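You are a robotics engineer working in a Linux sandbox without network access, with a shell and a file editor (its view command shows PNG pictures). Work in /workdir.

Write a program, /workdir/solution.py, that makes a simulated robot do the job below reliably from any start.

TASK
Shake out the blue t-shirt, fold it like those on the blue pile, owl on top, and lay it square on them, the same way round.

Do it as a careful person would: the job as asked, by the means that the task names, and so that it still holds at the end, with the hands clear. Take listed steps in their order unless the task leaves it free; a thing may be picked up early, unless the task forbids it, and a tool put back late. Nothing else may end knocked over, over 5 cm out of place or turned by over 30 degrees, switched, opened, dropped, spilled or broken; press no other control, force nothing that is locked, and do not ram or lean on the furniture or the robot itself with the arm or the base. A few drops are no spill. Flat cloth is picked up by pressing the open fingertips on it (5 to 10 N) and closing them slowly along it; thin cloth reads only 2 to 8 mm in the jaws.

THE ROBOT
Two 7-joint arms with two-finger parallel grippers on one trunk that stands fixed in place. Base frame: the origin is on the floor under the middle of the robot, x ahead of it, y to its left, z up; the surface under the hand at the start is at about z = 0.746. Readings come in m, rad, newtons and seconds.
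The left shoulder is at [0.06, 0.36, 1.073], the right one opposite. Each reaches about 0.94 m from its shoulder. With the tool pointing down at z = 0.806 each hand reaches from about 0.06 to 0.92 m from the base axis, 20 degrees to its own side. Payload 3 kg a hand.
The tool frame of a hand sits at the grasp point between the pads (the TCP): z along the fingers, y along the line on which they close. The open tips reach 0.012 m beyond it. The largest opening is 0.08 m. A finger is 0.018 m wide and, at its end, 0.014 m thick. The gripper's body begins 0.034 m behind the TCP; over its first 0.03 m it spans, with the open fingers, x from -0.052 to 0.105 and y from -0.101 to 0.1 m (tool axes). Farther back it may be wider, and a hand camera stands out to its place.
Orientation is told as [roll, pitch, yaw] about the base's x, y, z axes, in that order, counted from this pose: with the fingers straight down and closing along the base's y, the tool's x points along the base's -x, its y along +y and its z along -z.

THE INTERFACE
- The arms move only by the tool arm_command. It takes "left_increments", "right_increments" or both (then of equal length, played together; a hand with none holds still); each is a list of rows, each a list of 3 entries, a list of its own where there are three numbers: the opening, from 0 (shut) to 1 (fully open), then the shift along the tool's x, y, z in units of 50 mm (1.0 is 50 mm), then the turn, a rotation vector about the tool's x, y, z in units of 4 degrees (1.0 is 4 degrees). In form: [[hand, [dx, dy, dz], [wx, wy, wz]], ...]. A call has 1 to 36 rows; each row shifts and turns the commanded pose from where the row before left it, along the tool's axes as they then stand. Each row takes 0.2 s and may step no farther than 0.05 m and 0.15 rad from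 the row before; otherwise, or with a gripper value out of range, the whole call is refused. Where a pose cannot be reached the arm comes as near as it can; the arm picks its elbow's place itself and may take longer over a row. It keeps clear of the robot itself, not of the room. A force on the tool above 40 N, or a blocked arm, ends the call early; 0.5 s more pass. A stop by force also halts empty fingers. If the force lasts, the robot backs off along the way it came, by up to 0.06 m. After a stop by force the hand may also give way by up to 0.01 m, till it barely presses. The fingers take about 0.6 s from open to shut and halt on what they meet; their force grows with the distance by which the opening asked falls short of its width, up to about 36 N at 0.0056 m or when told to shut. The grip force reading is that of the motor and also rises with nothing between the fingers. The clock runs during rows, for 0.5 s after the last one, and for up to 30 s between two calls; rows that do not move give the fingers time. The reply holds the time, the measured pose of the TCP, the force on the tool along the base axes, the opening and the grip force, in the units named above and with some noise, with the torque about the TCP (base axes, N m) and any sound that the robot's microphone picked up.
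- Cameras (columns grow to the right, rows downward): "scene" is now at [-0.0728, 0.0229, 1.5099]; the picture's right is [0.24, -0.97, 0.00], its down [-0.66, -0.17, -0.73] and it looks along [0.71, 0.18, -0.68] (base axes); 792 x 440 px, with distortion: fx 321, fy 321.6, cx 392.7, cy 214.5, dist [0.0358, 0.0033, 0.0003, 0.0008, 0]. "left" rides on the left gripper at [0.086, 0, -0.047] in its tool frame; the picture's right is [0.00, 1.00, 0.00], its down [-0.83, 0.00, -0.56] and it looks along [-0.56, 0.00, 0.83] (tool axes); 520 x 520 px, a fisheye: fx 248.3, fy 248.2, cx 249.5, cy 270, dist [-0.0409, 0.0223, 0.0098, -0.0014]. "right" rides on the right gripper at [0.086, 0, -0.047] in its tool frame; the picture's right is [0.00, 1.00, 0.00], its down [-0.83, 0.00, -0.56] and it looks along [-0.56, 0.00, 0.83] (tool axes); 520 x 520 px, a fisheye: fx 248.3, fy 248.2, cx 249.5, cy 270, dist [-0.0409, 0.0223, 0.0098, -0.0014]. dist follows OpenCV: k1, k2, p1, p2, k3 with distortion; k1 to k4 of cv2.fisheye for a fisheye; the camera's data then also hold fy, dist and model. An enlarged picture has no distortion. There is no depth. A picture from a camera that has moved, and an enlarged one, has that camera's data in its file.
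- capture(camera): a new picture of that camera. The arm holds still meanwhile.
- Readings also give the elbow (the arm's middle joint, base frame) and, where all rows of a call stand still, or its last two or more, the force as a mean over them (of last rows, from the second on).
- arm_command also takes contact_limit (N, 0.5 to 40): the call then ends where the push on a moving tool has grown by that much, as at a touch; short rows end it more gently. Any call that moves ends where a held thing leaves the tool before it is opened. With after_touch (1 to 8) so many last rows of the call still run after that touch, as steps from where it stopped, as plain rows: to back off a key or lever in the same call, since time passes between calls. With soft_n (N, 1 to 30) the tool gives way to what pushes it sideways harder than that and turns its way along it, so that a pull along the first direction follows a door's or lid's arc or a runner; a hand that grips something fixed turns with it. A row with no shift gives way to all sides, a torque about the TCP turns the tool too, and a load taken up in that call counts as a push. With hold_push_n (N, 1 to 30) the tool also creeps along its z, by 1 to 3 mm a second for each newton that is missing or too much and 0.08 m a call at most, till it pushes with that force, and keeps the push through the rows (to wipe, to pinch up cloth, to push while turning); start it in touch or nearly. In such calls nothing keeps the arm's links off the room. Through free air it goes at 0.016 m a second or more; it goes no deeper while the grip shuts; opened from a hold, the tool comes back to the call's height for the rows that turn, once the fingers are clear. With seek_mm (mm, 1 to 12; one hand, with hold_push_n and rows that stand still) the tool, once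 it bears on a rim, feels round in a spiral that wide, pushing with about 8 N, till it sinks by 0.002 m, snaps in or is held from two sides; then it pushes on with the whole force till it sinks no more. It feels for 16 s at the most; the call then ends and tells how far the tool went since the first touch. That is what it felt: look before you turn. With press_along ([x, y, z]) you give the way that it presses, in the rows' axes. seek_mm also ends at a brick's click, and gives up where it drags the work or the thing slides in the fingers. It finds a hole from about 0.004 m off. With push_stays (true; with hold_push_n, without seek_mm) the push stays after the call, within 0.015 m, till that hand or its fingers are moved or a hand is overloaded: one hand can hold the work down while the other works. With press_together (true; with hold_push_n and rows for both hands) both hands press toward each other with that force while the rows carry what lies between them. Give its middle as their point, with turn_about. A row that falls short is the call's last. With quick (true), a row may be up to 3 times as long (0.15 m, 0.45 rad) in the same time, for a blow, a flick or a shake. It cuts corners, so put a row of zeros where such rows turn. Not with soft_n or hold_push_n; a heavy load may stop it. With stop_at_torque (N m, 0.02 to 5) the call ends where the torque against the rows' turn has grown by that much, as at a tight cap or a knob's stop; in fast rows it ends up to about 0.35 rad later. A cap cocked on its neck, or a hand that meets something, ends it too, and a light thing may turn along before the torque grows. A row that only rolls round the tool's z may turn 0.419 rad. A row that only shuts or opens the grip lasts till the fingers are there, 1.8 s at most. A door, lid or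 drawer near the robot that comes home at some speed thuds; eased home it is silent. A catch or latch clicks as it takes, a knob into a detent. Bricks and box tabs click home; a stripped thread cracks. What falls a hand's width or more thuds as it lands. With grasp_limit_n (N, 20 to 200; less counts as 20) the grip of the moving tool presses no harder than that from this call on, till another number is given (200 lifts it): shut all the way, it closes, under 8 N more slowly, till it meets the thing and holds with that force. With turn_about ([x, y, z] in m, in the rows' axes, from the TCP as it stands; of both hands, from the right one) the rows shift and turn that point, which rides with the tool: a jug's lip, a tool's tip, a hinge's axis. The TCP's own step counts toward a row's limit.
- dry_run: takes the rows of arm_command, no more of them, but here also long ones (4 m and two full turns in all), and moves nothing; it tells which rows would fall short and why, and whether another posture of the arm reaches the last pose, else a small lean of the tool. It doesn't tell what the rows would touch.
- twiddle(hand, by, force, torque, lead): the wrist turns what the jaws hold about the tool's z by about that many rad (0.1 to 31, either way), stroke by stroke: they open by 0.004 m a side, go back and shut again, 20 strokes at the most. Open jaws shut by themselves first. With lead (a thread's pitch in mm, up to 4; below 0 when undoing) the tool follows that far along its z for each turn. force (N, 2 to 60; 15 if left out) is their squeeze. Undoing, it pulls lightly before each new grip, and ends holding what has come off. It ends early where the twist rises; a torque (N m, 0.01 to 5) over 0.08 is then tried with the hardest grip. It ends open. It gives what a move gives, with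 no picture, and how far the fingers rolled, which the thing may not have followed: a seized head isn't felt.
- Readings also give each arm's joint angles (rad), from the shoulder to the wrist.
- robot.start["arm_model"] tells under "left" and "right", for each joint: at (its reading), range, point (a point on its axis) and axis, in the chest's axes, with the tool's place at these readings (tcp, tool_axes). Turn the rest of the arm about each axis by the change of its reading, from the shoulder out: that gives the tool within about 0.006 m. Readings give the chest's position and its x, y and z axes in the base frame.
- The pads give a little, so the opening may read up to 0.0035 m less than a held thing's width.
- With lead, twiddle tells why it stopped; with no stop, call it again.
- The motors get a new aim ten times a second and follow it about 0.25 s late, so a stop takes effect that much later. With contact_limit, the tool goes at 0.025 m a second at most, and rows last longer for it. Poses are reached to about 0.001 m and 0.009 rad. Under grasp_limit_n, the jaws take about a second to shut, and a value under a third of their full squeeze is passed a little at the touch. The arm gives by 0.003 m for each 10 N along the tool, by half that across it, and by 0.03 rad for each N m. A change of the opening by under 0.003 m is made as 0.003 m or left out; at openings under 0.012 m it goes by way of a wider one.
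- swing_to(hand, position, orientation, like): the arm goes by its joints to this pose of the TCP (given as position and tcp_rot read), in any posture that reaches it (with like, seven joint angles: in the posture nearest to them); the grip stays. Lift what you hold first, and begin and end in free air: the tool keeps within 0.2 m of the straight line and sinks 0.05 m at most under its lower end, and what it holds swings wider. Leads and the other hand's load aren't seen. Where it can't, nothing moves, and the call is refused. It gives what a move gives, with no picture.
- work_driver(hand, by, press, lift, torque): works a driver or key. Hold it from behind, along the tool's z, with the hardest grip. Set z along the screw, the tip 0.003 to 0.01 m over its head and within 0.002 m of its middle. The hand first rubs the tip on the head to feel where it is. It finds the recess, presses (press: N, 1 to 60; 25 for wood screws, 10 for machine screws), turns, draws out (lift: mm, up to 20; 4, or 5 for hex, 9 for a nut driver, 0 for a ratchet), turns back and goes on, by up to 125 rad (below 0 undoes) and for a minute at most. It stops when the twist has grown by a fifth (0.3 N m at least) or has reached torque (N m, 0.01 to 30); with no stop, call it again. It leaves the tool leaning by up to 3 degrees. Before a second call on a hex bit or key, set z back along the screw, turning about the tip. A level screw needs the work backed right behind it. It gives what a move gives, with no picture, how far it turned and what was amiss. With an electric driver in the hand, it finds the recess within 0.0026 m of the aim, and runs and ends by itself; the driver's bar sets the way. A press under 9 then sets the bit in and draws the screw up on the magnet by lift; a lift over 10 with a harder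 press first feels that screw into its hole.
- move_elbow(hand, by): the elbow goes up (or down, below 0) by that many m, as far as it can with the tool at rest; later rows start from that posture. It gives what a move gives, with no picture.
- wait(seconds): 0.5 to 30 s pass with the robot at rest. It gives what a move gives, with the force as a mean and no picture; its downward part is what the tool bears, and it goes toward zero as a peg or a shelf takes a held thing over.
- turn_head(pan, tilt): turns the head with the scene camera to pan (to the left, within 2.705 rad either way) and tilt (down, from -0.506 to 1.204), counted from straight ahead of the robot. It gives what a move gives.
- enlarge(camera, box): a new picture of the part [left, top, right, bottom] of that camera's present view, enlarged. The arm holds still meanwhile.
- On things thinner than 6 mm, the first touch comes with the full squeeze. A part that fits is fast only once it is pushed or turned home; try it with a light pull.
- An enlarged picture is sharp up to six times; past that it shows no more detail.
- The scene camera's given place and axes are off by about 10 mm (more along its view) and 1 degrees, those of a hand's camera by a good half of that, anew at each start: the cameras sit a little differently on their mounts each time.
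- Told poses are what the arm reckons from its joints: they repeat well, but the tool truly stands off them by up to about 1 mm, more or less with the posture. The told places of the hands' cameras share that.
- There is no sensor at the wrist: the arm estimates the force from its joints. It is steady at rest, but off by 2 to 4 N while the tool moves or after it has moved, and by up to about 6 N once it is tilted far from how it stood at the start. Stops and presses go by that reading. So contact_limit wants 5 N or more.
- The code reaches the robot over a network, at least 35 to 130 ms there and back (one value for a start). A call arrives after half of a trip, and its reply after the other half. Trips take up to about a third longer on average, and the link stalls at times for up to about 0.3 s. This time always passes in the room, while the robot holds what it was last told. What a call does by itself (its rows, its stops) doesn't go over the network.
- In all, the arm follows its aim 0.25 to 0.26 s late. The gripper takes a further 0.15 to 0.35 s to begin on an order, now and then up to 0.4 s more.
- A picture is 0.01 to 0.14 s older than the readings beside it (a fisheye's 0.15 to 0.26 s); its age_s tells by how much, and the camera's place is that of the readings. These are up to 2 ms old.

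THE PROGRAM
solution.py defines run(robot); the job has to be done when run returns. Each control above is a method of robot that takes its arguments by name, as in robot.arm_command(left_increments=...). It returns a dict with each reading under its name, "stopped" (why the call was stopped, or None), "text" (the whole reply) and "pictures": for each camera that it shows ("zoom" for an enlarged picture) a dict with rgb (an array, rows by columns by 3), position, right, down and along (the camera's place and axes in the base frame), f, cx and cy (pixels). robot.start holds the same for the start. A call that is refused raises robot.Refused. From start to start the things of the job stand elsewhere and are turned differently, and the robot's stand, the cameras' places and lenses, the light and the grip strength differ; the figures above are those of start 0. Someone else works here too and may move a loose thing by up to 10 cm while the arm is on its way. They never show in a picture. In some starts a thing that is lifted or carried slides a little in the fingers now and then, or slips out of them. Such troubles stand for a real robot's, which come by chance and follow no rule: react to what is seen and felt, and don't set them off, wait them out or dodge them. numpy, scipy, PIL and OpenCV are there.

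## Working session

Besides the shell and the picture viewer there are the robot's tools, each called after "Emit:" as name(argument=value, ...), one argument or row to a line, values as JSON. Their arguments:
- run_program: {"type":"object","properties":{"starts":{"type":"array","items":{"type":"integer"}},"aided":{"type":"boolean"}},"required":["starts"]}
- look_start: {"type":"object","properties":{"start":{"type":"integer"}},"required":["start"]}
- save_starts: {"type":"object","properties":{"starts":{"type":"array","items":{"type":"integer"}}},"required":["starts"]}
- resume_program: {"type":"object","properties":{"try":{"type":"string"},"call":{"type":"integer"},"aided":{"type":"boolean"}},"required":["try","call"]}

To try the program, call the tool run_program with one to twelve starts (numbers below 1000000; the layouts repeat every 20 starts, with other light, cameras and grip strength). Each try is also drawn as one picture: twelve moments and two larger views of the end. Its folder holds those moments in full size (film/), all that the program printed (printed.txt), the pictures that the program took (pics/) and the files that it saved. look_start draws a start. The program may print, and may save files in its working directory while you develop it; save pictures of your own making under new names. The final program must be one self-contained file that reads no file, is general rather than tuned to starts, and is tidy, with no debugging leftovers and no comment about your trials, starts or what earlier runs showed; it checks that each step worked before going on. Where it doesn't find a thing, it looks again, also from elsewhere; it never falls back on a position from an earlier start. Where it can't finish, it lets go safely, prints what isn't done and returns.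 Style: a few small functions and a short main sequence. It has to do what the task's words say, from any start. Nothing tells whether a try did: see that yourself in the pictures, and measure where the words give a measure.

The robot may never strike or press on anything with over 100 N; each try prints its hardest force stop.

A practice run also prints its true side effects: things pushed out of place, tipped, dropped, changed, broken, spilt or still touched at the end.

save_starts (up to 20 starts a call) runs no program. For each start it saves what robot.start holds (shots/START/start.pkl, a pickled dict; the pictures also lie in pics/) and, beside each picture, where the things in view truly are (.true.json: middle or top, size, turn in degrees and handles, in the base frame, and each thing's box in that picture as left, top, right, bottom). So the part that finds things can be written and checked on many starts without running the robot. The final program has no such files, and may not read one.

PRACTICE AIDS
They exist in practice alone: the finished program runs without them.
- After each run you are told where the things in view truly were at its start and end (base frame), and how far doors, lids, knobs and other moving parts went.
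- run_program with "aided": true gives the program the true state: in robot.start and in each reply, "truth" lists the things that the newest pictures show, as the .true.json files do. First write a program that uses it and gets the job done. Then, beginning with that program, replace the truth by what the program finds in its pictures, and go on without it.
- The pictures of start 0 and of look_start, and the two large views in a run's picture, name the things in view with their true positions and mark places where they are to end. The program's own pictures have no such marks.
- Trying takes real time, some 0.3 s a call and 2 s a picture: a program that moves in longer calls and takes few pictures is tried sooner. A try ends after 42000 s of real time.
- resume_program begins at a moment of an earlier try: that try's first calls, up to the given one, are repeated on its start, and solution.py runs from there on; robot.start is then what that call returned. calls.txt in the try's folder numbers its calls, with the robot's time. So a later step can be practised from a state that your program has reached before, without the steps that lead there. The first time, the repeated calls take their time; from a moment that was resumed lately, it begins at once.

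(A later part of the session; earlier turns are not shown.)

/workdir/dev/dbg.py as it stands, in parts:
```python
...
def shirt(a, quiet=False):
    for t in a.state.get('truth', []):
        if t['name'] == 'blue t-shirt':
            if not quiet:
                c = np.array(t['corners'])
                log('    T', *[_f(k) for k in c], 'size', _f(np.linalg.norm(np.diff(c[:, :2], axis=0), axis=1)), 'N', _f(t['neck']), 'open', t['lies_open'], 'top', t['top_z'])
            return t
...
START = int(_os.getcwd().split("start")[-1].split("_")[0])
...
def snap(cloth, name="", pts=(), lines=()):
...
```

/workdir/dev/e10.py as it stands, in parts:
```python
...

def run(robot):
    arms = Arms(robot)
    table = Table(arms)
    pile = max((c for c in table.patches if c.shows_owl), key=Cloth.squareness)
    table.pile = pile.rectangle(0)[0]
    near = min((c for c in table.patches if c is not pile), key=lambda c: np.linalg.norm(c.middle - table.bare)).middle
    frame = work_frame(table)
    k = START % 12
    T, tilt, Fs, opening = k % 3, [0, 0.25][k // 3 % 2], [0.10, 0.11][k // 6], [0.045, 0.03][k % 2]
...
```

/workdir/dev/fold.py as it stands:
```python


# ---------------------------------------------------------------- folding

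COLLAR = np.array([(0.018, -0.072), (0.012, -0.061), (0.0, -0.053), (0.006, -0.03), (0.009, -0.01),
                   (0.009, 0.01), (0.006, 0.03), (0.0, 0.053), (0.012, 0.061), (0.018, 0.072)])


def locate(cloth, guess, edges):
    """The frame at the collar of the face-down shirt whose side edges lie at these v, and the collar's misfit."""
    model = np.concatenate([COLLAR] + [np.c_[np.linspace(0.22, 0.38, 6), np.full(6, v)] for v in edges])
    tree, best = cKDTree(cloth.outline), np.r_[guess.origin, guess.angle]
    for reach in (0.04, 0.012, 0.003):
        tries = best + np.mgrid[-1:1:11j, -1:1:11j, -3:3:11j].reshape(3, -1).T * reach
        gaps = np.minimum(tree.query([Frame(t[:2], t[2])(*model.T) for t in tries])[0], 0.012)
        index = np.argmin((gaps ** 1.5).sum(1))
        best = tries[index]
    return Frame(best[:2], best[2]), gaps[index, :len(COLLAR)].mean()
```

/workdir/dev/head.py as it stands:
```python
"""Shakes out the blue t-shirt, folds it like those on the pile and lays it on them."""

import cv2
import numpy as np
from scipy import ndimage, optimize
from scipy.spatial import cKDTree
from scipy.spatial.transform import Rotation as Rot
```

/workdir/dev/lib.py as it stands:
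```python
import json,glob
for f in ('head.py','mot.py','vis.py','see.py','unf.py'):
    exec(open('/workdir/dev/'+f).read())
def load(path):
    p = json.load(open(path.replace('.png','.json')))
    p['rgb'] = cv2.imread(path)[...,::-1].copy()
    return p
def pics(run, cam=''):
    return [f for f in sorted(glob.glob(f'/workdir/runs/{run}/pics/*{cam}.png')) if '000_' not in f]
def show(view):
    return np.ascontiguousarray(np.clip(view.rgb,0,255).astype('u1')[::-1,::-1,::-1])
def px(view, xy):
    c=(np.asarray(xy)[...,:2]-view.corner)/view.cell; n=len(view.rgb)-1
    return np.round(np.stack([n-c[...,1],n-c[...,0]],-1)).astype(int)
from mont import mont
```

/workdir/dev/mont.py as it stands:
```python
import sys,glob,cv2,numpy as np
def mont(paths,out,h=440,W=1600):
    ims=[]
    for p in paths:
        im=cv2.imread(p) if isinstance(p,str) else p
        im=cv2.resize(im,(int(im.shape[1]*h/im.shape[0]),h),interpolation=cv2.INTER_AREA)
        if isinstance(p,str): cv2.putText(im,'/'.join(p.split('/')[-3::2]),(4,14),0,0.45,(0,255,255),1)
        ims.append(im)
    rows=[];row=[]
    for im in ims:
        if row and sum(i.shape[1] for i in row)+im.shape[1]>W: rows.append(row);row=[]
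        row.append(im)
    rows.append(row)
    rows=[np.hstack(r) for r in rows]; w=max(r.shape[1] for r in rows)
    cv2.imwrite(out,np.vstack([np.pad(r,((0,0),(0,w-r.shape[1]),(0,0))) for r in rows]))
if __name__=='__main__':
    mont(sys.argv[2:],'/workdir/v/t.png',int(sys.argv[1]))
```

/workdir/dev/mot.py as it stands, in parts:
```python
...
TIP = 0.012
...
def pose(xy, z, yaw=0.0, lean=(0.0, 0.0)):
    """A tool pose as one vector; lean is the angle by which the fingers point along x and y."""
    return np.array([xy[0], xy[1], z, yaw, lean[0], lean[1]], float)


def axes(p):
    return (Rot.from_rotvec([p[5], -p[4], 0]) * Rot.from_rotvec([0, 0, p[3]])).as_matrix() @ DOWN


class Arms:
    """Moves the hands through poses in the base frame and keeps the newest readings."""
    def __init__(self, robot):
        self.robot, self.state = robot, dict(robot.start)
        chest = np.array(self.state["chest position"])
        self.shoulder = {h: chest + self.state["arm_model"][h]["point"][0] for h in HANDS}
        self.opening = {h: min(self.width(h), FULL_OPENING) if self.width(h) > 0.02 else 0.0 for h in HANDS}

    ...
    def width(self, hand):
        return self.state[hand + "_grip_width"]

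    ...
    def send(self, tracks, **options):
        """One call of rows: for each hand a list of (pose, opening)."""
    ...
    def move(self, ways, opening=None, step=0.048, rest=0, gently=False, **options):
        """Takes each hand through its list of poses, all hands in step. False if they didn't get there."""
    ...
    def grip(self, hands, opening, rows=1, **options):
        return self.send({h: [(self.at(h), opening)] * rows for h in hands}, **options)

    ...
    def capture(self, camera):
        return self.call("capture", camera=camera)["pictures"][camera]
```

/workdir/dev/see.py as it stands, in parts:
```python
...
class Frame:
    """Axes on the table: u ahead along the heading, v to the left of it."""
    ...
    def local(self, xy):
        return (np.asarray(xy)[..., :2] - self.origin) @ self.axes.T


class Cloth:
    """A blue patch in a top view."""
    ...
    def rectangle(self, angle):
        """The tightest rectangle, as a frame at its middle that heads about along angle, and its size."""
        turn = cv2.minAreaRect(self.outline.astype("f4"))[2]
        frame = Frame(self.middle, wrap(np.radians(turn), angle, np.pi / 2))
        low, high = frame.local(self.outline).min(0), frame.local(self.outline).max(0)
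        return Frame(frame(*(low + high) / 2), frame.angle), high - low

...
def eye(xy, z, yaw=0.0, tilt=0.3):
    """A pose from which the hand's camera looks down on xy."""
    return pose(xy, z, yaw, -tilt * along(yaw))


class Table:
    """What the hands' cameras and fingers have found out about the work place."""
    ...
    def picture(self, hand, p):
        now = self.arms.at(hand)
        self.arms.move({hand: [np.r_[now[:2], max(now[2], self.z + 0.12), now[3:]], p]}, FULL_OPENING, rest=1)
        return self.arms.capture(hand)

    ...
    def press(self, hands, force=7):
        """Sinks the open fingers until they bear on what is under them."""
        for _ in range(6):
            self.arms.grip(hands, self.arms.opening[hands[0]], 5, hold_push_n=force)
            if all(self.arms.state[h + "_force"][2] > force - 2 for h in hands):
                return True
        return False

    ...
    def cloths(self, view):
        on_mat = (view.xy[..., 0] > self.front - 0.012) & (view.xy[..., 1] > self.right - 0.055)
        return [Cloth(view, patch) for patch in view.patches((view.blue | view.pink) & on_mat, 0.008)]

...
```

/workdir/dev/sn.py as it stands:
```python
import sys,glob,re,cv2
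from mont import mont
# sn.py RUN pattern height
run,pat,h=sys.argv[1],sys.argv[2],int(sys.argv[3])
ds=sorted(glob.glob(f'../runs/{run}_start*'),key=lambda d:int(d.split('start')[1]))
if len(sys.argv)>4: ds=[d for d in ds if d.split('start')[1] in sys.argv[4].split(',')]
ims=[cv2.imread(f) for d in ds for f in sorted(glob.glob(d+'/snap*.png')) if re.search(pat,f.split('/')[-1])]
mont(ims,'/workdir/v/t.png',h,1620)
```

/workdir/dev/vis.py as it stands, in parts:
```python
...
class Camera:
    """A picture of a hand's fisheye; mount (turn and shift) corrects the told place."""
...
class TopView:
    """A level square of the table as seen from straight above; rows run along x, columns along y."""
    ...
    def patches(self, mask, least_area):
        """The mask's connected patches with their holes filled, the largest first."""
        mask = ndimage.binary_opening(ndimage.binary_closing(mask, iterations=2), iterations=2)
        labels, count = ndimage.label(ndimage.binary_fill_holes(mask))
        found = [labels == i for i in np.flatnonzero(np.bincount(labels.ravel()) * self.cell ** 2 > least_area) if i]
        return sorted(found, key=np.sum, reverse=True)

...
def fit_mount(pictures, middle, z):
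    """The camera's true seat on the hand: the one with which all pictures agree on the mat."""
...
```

View /workdir/v/t.png

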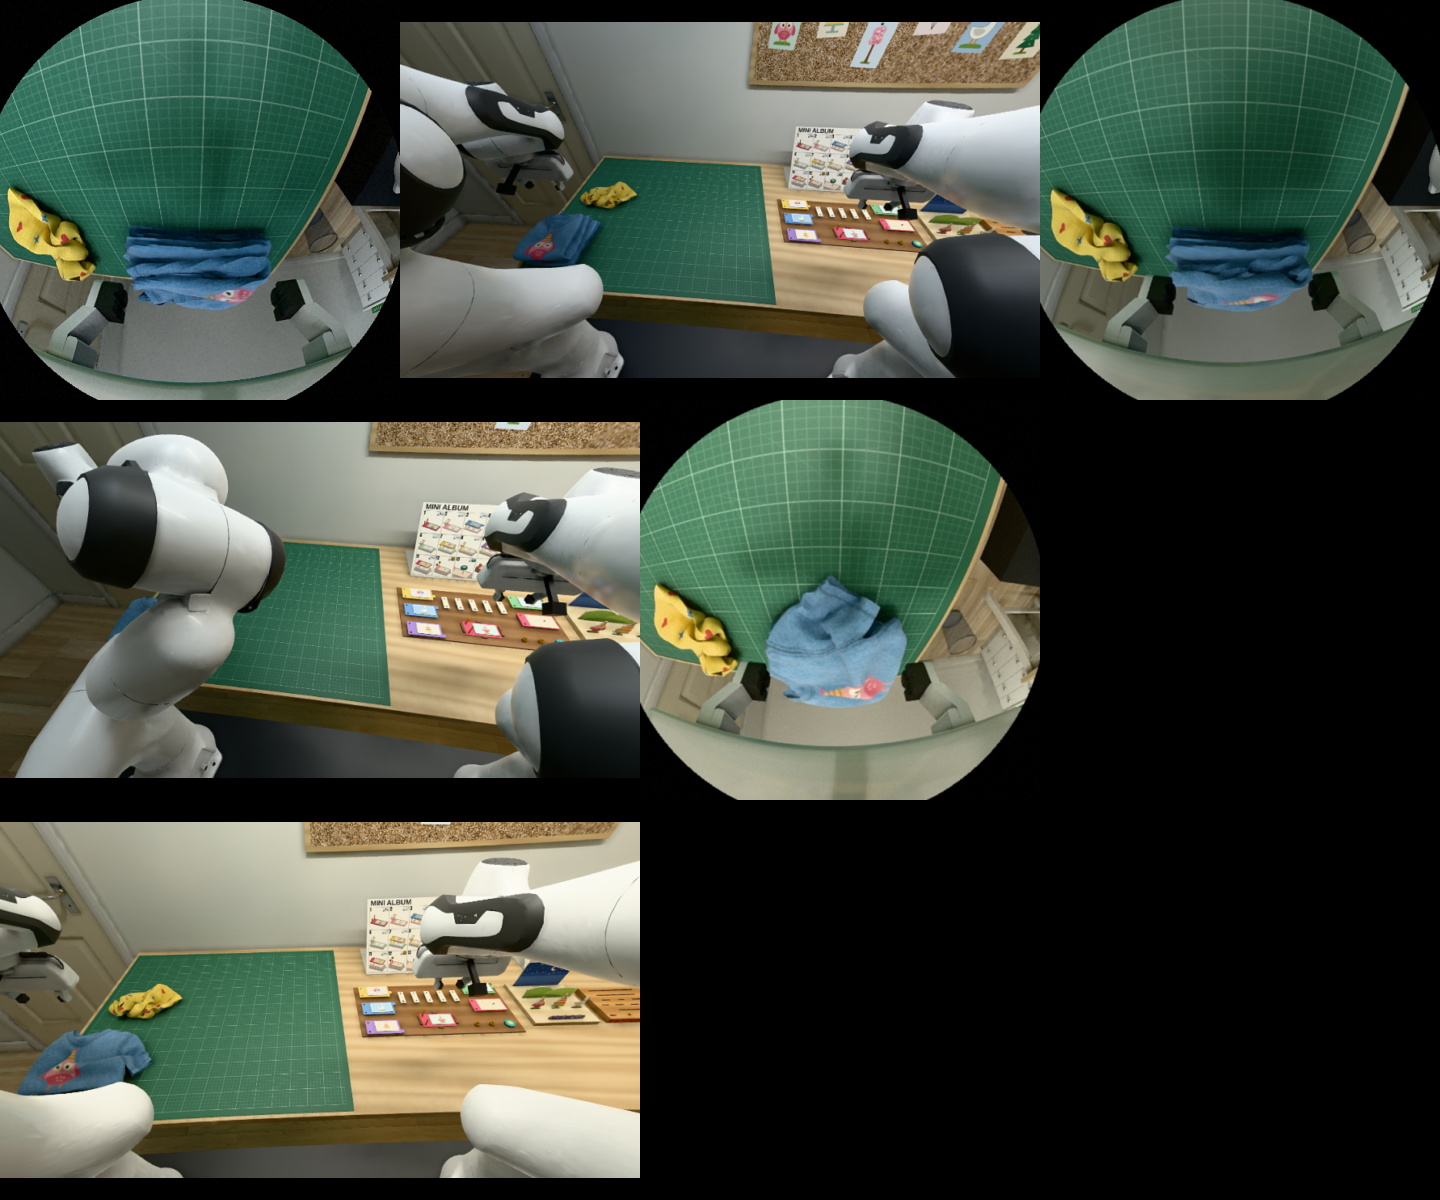

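```bash
cd /workdir/dev && python3 sn.py 014 'cross|dragged|end' 520 27,30; cd ../runs; for d in 012_start{0..11} 013_start{12..19}; do echo -n "$d "; grep -m1 '^frame' $d/log.txt | cut -c1-60; done; grep -A16 dragged 014_start27/log.txt | cut -c1-170
```

```text
012_start0 frame [0.307 0.317] -0.2 z 0.7416 H 0 L 0
012_start1 frame [0.301   0.31043] -0.2 z 0.7423 H 1 L 0
012_start2 frame [0.313 0.218] -0.10927598124333969 z 0.742499999999999
012_start3 frame [0.364 0.062] -0.0 z 0.7424 H 3 L 0
012_start4 frame [0.322 0.218] -0.13562466877208548 z 0.742499999999999
012_start5 frame [0.322 0.134] -0.0 z 0.7422 H 1 L 1
012_start6 frame [0.31  0.221] -0.10754806800896276 z 0.7418 H 2 L 1
012_start7 frame [0.313 0.053] -0.0 z 0.7424999999999999 H 3 L 1
012_start8 frame [0.307 0.113] -0.0 z 0.7424 H 0 L 2
012_start9 frame [0.31  0.116] -0.0 z 0.7422 H 1 L 2
012_start10 frame [0.307 0.077] -0.0 z 0.7426 H 2 L 2
012_start11 frame [0.301 0.212] -0.06024386390810487 z 0.7422 H 3 L 2
013_start12 frame [0.304 0.   ] -0.0 z 0.7426 S 0 T 0 rise 0.55
013_start13 frame [0.307 0.11 ] -0.0 z 0.7422 S 1 T 0 rise 0.55
013_start14 frame [0.307 0.062] -0.0 z 0.7428 S 0 T 1 rise 0.55
013_start15 frame [0.361 0.068] -0.0 z 0.7423 S 1 T 1 rise 0.55
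013_start16 frame [0.307 0.209] -0.07103183652318405 z 0.7434 S 0 T 2 ri
013_start17 frame [0.37 0.23] -0.2 z 0.7421 S 1 T 2 rise 0.55
013_start18 frame [0.307 0.158] -0.0 z 0.7419 S 0 T 0 rise 0.8
013_start19 frame [0.313 0.167] -0.0 z 0.7422 S 1 T 0 rise 0.8
snap 10 dragged 0.217x0.194
[109 arm 7s t=239]  l:0.442,0.175,0.774 0.02,0.00,-0.25 F1,-1,0 w59.9 e1.32
[110 arm 25s t=241]  l:0.443,0.172,0.764 0.03,0.00,-0.25 F-2,-0,5 w59.8 e1.32
[111 arm 40s t=243]  l:0.443,0.172,0.764 0.03,0.01,-0.25 F2,-1,2 w7.9 e1.32
grab [7.9]
[112 arm 145s t=249]  l:0.416,0.712,0.812 0.02,-0.01,0.00 F-0,-0,0 w7.7 e1.34
[113 arm 35s t=250]  l:0.416,0.712,0.810 0.02,-0.00,-0.00 F1,-0,1 w59.8 e1.34
[114 arm 22s t=252]  l:0.416,0.712,0.910 0.02,-0.00,-0.00 F1,-1,-1 w59.8 e1.38
[115 arm 12s t=254]  l:0.467,0.622,1.064 -0.00,-0.30,0.00 F-1,-2,-1 w79.7 e1.39
[116 cap 1s t=254] taken
    T 0.319,0.733,0.788 0.321,0.544,0.799 0.517,0.568,0.797 0.480,0.752,0.780 size 0.189,0.197,0.188 N 0.497,0.664,0.813 open 0.27 top 0.824
snap 11 end T0 t0.25
[117 arm 2s t=257]  l:0.420,0.421,0.885 1.57,-0.00,0.20 F-1,-0,0 w79.7 e1.40
[118 cap 1s t=257] taken
    T 0.319,0.733,0.788 0.321,0.544,0.799 0.517,0.568,0.797 0.480,0.752,0.780 size 0.189,0.197,0.188 N 0.497,0.664,0.813 open 0.27 top 0.824
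[119 arm 2s t=261]  l:0.420,0.566,1.042 0.00,0.00,-0.00 F0,-1,-2 w79.7 e1.40
```

View /workdir/v/t.png

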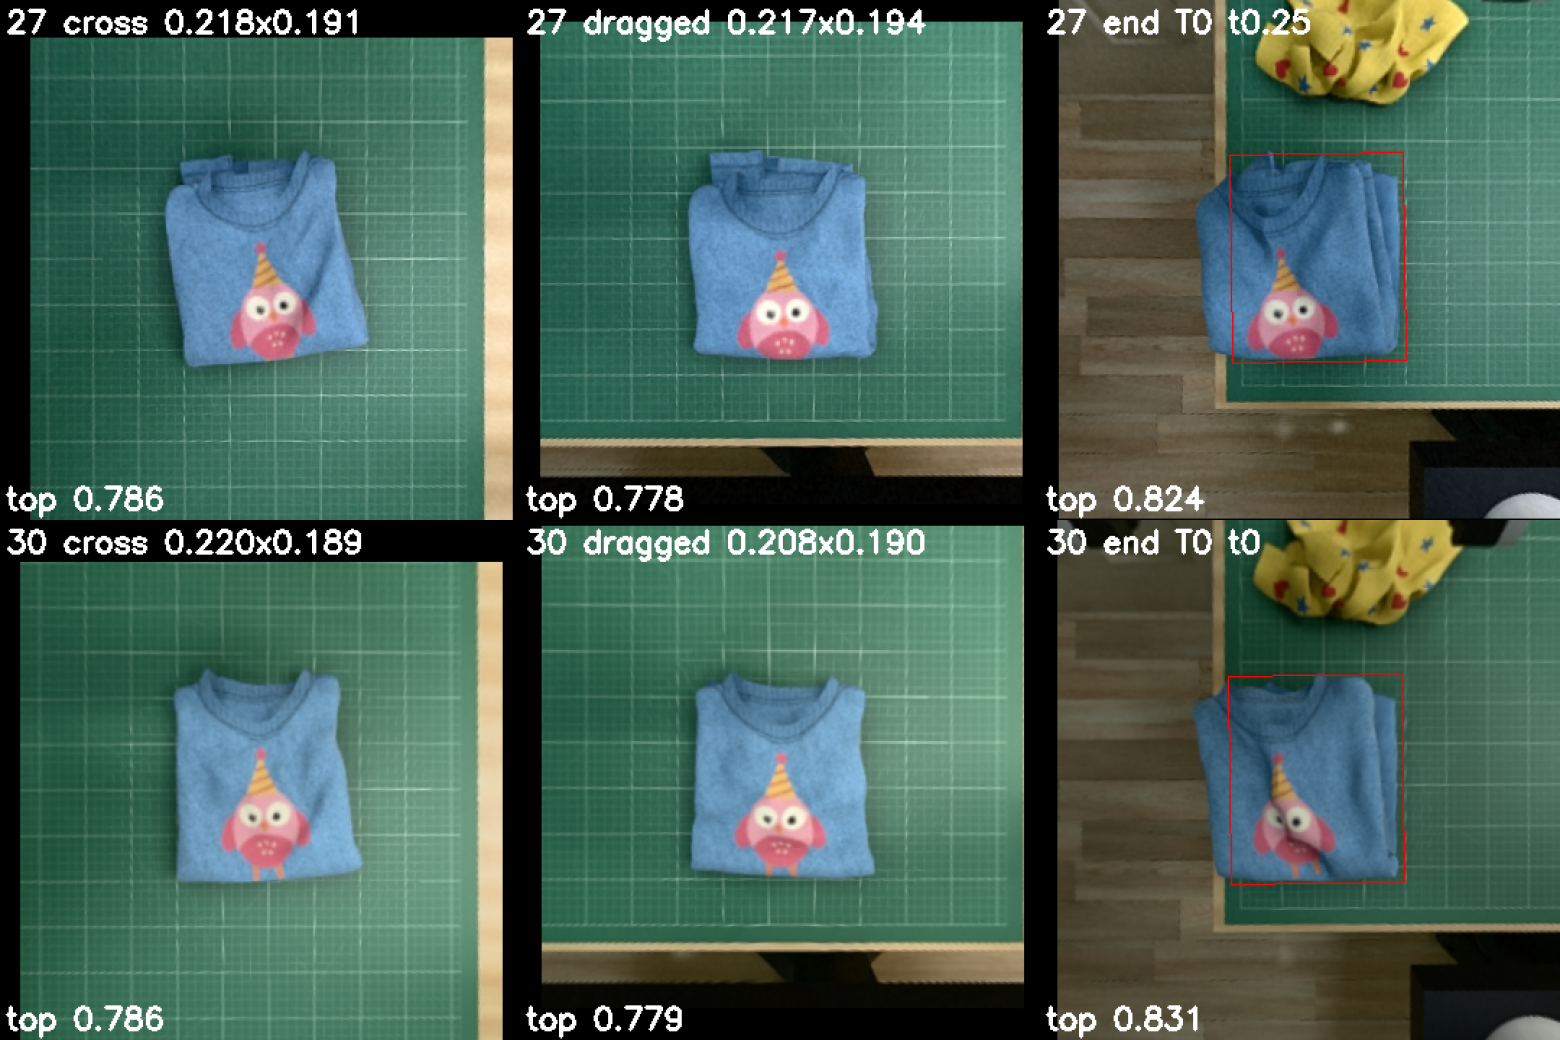

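```bash
cd /workdir/dev && cat > state.py <<'E'
import sys,pickle,re
from lib import *
def make(run):
    log=open(f'/workdir/runs/{run}/log.txt').read()
    z=float(re.search(r' z ([\d.]+)',log).group(1))
    L=[load(f) for f in pics(run,'left')]; R=[load(f) for f in pics(run,'right')]
    n=next(i for i,p in enumerate(L) if p['position'][2]<z+0.42)
    y=[0.33,0.1,0.55][n-1]
    t=Table.__new__(Table); t.z=z
    view=TopView(Camera(L[n-1]),[0.6,y],0.8,0.746,0.003)
    m=view.patches(view.mat,0.2)[0]
    t.front,t.right=np.percentile(view.xy[m],0.5,axis=0); t.bare=np.array([t.front+0.18,t.right+0.25])
    t.mounts={'left':fit_mount(L[n:n+4],t.bare,z),'right':fit_mount(R[:4],t.bare,z)}
    pile=max((c for c in t.cloths(view) if c.shows_owl),key=Cloth.squareness)
    d=dict(t.__dict__); d['pile']=pile.middle
    pickle.dump(d,open(f'/workdir/dev/st_{run}.pkl','wb')); print(run,d)
for r in sys.argv[1:]: make(r)
E
python3 state.py 014_start30 014_start27; grep -B3 'dragged' ../runs/014_start30/log.txt ../runs/014_start27/log.txt | cut -c1-120; sed -n '104,108p' ../runs/014_start30/calls.txt | cut -c1-150; sed -n '106,110p' ../runs/014_start27/calls.txt | cut -c1-150
```

```text
014_start30 {'z': 0.7424999999999999, 'front': np.float64(0.25899999999999995), 'right': np.float64(-0.15500000000000003), 'bare': array([0.439, 0.095]), 'mounts': {'left': array([ 0.00812359,  0.01119556,  0.00533603, -0.00701616, -0.00296493,
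       -0.00132735]), 'right': array([ 0.00985392, -0.00160934,  0.00110978, -0.00022891,  0.00378567,
       -0.00313769])}, 'pile': array([0.42138807, 0.63412636])}
014_start27 {'z': 0.742, 'front': np.float64(0.23799999999999993), 'right': np.float64(-0.15500000000000003), 'bare': array([0.418, 0.095]), 'mounts': {'left': array([-0.01095084, -0.00135758, -0.00091121, -0.00332435, -0.00573845,
        0.00970809]), 'right': array([-0.00208863,  0.01328431, -0.00076663,  0.00051747, -0.0010926 ,
        0.00156692])}, 'pile': array([0.40510078, 0.64490882])}
../runs/014_start30/log.txt-[102 arm 3s t=232]  l:0.496,0.099,1.044 -0.00,-0.30,-0.00 F-0,1,-0 w80.0 e1.37
../runs/014_start30/log.txt-[103 cap 1s t=232] taken
../runs/014_start30/log.txt-    T 0.331,0.195,0.762 0.327,0.006,0.766 0.514,0.016,0.764 0.527,0.183,0.745 size 0.189,0.1
../runs/014_start30/log.txt:snap 9 dragged 0.208x0.190
--
../runs/014_start27/log.txt-[107 arm 3s t=236]  l:0.498,0.102,1.042 0.00,-0.30,-0.00 F-1,-0,1 w79.9 e1.38
../runs/014_start27/log.txt-[108 cap 1s t=236] taken
../runs/014_start27/log.txt-    T 0.344,0.187,0.753 0.347,0.000,0.752 0.543,0.027,0.747 0.553,0.176,0.752 size 0.187,0.1
../runs/014_start27/log.txt:snap 10 dragged 0.217x0.194
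104 235.4 s arm_command
105 237.0 s arm_command
106 238.6 s arm_command
107 240.2 s arm_command
108 245.8 s arm_command
106 231.7 s arm_command
107 236.2 s arm_command
108 236.3 s capture
109 239.1 s arm_command
110 240.6 s arm_command
```

```bash
cd /workdir/dev && python3 - <<'E'
s=open('e10.py').read()
open('base10.py','w').write(s[:s.index("def run(robot)")])
E
cat > r1.py <<'E'

def restore(robot, run):
    arms = Arms(robot)
    table = Table.__new__(Table)
    table.__dict__.update(_pickle.load(open(f"/workdir/dev/st_{run}_start{START}.pkl", "rb")))
    table.arms, table.pile = arms, Frame(table.pile, 0)
    return arms, table

def sweep(arms, hand, shift, start, end, n=8):
    p = arms.at(hand)
    rows = [(p + np.r_[shift * (start - g) / 2, 0, 0, 0, 0], g) for g in np.linspace(start, end, n + 1)[1:]]
    arms.send({hand: rows})

def run(robot):
    arms = None
    V = _pickle.load(open("/workdir/dev/variant.pkl", "rb"))
    arms, table = restore(robot, V["run"])
    top = table.z + 0.042
    view = table.view("left", eye(table.pile.origin + [0.05, 0], top + 0.28), table.pile.origin, 0.2, top - 0.005)
    pile = max(table.cloths(view), key=lambda c: c.area)
    table.pile, psize = pile.rectangle(0)
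    P = table.pile
    cloth = table.shirt(np.array([P.origin[0] + 0.02, max(table.right + 0.12, 0.1)]), 0.3)
    cloth = max(table.cloths(TopView(cloth.view.camera, cloth.middle, 0.25, table.z + 0.015)), key=lambda c: c.area)
    rect, size = cloth.rectangle(0)
    u, v = rect.local(cloth.outline).T
    w = v[abs(u - V["u"]) < 0.015].max()
    D, tilt, g = V["D"], V["tilt"], V["g"]
    def at(F, v, z, lean=-tilt):
        return pose(F(V["u"], v), z + TIP, F.angle, lean * F.axes[1])
    spot = at(rect, w - D + g / 2 + 0.012 * tilt, 0)
    snap(cloth, "before", [spot[:2]])
    arms.move({"left": [np.r_[spot[:2], table.z + z, spot[3:]] for z in (0.14, 0.05, 0.028)]}, g)
    table.press(["left"], V["N"])
    arms.capture("left")
    sweep(arms, "left", -rect.axes[1], g, 0.016)
    arms.capture("left")
    arms.grip(["left"], 0.0)
    log("grab", arms.width("left"))
    arms.move({"left": [at(rect, w - D + 0.01, table.z + 0.04)]}, step=0.025)
    arms.capture("left")
    half = size[1] / 2
    h = V["h"]
    arms.move({"left": [at(P, -half - 0.13, table.z + 0.04), at(P, -half - 0.02, top + h)]}, step=0.025)
    arms.capture("left")
    arms.move({"left": [at(P, -0.02, top + h), at(P, half - D + 0.004, top + 0.012, 0)]}, step=0.025)
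    arms.capture("left")
    sweep(arms, "left", -P.axes[1], 0.008, g, 6)
    arms.move({"left": [arms.at("left") + [0, 0, 0.1, 0, 0, 0]]})
    view = table.view("left", eye(P.origin + [0.05, 0], top + 0.28), P.origin, 0.27, top + 0.015)
    snap(max(table.cloths(view), key=lambda c: c.area), f"end {V['name']}", [], [P(np.array([-1, -1, 1, 1, -1]) * psize[0] / 2, np.array([-1, 1, 1, -1, -1]) * psize[1] / 2)])
    table.picture("left", eye(P.origin + [0.05, -0.06], top + 0.28))
    table.picture("left", pose(P(0.0, -0.2), top + 0.1, np.pi / 2, (0, 0.2)))
E
cat > setv.py <<'E'
import sys,pickle
V=eval('dict('+sys.argv[1]+')'); V.setdefault('name',' '.join(f'{k}{v}' for k,v in V.items() if k!='run'))
pickle.dump(V,open('/workdir/dev/variant.pkl','wb')); print(V)
E
python3 setv.py 'run="014",u=0.0,D=0.04,tilt=0.15,g=0.055,N=7,h=0.09'
./build.sh head.py mot.py vis.py see.py unf.py fold.py dbg.py base10.py r1.py
```

```text
{'run': '014', 'u': 0.0, 'D': 0.04, 'tilt': 0.15, 'g': 0.055, 'N': 7, 'h': 0.09, 'name': 'u0.0 D0.04 tilt0.15 g0.055 N7 h0.09'}
built
```

Emit:
resume_program(
  try="014_start30",
  call=103,
  aided=true,
)

```text
start 30: the program ran to its end; ended at 270 s after 26 calls; force stops 0; side effects: none; picture: runs/015_start30/film.png
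truly, at the start (base frame, m): blue t-shirt middle [0.679, 0.019, 0.774], its own corners (two of the hem, then the upper outer ends) [[0.6, 0.013, 0.743], [0.672, 0.022, 0.743], [0.73, -0.079, 0.743], [0.623, 0.095, 0.743]], the middle of its top edge [0.763, -0.003, 0.747], 21% lying open; blue album page middle [0.612, -0.305, 0.756], turned -90.0 degrees; purple album page middle [0.524, -0.305, 0.756], turned -90.0 degrees; yellow album page middle [0.7, -0.305, 0.756], turned -90.0 degrees; spacer strip middle [0.662, -0.4, 0.755], turned -90.0 degrees; spacer strip middle [0.662, -0.45, 0.755], turned -90.0 degrees; album back cover middle [0.552, -0.5, 0.767], turned -90.0 degrees; spacer strip middle [0.662, -0.5, 0.755], turned -90.0 degrees
truly, at the end (base frame, m): blue t-shirt middle [0.406, 0.613, 0.798], its own corners (two of the hem, then the upper outer ends) [[0.505, 0.654, 0.792], [0.439, 0.608, 0.804], [0.412, 0.528, 0.795], [0.404, 0.652, 0.795]], the middle of its top edge [0.505, 0.628, 0.785], 25% lying open; folded blue t-shirt middle [0.419, 0.623, 0.773], turned -89.0 degrees; folded blue t-shirt middle [0.429, 0.627, 0.752], turned -91.0 degrees; yellow napkin middle [0.662, 0.584, 0.766], its own corners [[0.687, 0.68, 0.768], [0.654, 0.579, 0.742], [0.716, 0.484, 0.742], [0.728, 0.65, 0.742]], 29% lying open; purple album page middle [0.524, -0.305, 0.756], turned -90.0 degrees; album back cover middle [0.552, -0.5, 0.767], turned -90.0 degrees; blue album page middle [0.612, -0.305, 0.756], turned -90.0 degrees; spacer strip middle [0.662, -0.4, 0.755], turned -90.0 degrees; spacer strip middle [0.662, -0.45, 0.755], turned -90.0 degrees; spacer strip middle [0.662, -0.5, 0.755], turned -90.0 degrees; yellow album page middle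 [0.7, -0.305, 0.756], turned -90.0 degrees
```

```bash
cd /workdir/dev && cat > rv.py <<'E'
import sys
from lib import *
run=sys.argv[1]
f=pics(run,'left')
ims=[cv2.imread(g)[130:450,60:460] for g in f[2:-3]]+[cv2.imread(g) for g in sorted(glob.glob(f'/workdir/runs/{run}/snap*'))]+[cv2.imread(f[-1])[200:440,110:400][::-1,::-1]]
mont(ims,'/workdir/v/t.png',320,1620)
E
python3 rv.py 015_start30; grep -v '^snap' ../runs/015_start30/log.txt | cut -c1-150 | sed -n '7,26p'
```

```text
[5 arm 5s t=243]  l:0.429,0.181,0.770 -0.03,-0.01,-0.15 F1,0,1 w55.0 e1.33
[6 arm 16s t=244]  l:0.429,0.181,0.765 -0.03,-0.01,-0.15 F1,1,1 w55.0 e1.33
[7 arm 17s t=246]  l:0.429,0.180,0.761 -0.03,-0.01,-0.15 F0,-0,1 w55.0 e1.33
[8 arm 17s t=247]  l:0.429,0.180,0.760 -0.03,-0.01,-0.14 F-1,3,9 w55.3 e1.33
[9 cap 2s t=247] taken
    T 0.331,0.195,0.762 0.327,0.006,0.766 0.514,0.016,0.764 0.526,0.183,0.745 size 0.189,0.187,0.167 N 0.522,0.099,0.749 open 0.24 top 0.779
[10 arm 26s t=250]  l:0.429,0.161,0.761 -0.03,-0.00,-0.15 F-2,4,13 w16.3 e1.32
[11 cap 2s t=250] taken
    T 0.336,0.196,0.764 0.327,0.008,0.766 0.516,0.018,0.764 0.520,0.187,0.746 size 0.188,0.189,0.169 N 0.523,0.101,0.748 open 0.23 top 0.779
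[12 arm 24s t=252]  l:0.429,0.160,0.762 -0.03,-0.00,-0.15 F2,1,12 w7.0 e1.32
grab 0.007
[13 arm 12s t=253]  l:0.428,0.163,0.789 -0.04,-0.01,-0.15 F-1,-1,0 w6.4 e1.34
[14 cap 2s t=253] taken
    T 0.337,0.195,0.780 0.327,0.010,0.766 0.517,0.024,0.764 0.517,0.188,0.765 size 0.185,0.191,0.164 N 0.522,0.108,0.748 open 0.23 top 0.806
[15 arm 43s t=257]  l:0.422,0.506,0.887 0.04,0.00,-0.15 F-0,-0,0 w6.4 e1.38
[16 cap 2s t=257] taken
    T 0.342,0.551,0.877 0.329,0.413,0.754 0.520,0.446,0.754 0.514,0.533,0.848 size 0.139,0.194,0.087 N 0.498,0.512,0.803 open 0.16 top 0.904
[17 arm 31s t=259]  l:0.415,0.682,0.809 0.04,-0.00,-0.01 F0,0,4 w6.5 e1.33
[18 cap 2s t=259] taken
    T 0.321,0.699,0.804 0.320,0.517,0.814 0.515,0.543,0.811 0.497,0.707,0.821 size 0.182,0.197,0.165 N 0.506,0.629,0.788 open 0.24 top 0.828
```

View /workdir/v/t.png

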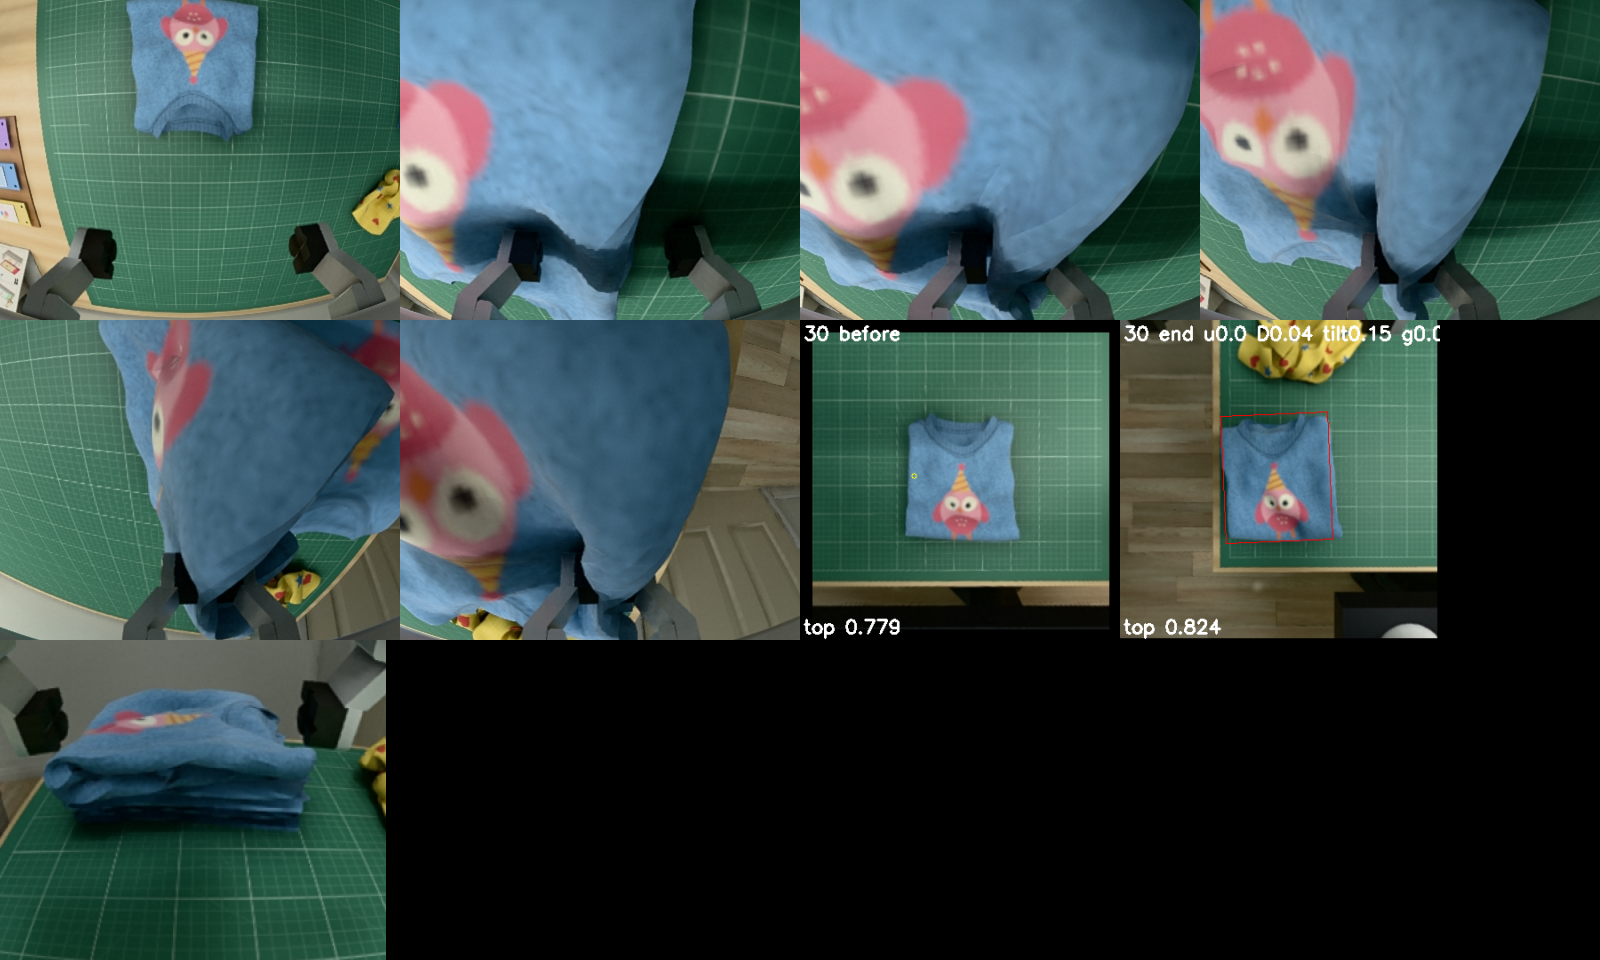

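```bash
cd /workdir && python3 - <<'E'
import json,glob
seen=0
for f in sorted(glob.glob('shots/*/pics/*.true.json')):
    d=json.load(open(f))
    for t in (d if isinstance(d,list) else d.get('things',d)):
        if 'folded' in str(t.get('name','')) and seen<6: print(f, t); seen+=1
E
tail -8 runs/015_start30/log.txt | cut -c1-160; cd dev; python3 - <<'E'
from lib import *
import pickle
st=pickle.load(open('st_014_start30.pkl','rb'))
f=pics('015_start30','left')
ims=[]
for g,z in ((f[0],0.773),(f[-3],0.80)):
    v=TopView(Camera(load(g),st['mounts']['left']),[0.419,0.623],0.16,z,0.0005)
    im=show(v)
    for c,a,col in (((0.419,0.622),0.017,(0,0,255)),((0.429,0.626),-0.02,(0,255,255))):
        F=Frame(c,a); cv2.polylines(im,[px(v,F(np.array([-1,-1,1,1])*0.1145,np.array([-1,1,1,-1])*0.0945))],True,col)
    ims.append(im)
mont(ims,'/workdir/v/t.png',640,1620)
E
```

```text
    T 0.317,0.699,0.800 0.319,0.515,0.811 0.516,0.540,0.809 0.499,0.713,0.803 size 0.184,0.199,0.174 N 0.505,0.628,0.785 open 0.25 top 0.824
snap 2 end u0.0 D0.04 tilt0.15 g0.055 N7 h0.09
[23 arm 1s t=266]  l:0.467,0.562,1.064 0.00,-0.30,0.00 F-0,-0,0 w80.0 e1.38
[24 cap 1s t=266] taken
    T 0.317,0.699,0.800 0.319,0.515,0.811 0.516,0.540,0.809 0.499,0.713,0.803 size 0.184,0.199,0.174 N 0.505,0.628,0.785 open 0.25 top 0.824
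[25 arm 2s t=270]  l:0.425,0.422,0.885 1.57,-0.00,0.20 F0,0,1 w80.0 e1.28
[26 cap 1s t=270] taken
    T 0.317,0.699,0.800 0.319,0.515,0.811 0.516,0.540,0.809 0.499,0.713,0.803 size 0.184,0.199,0.174 N 0.505,0.628,0.785 open 0.25 top 0.824
```

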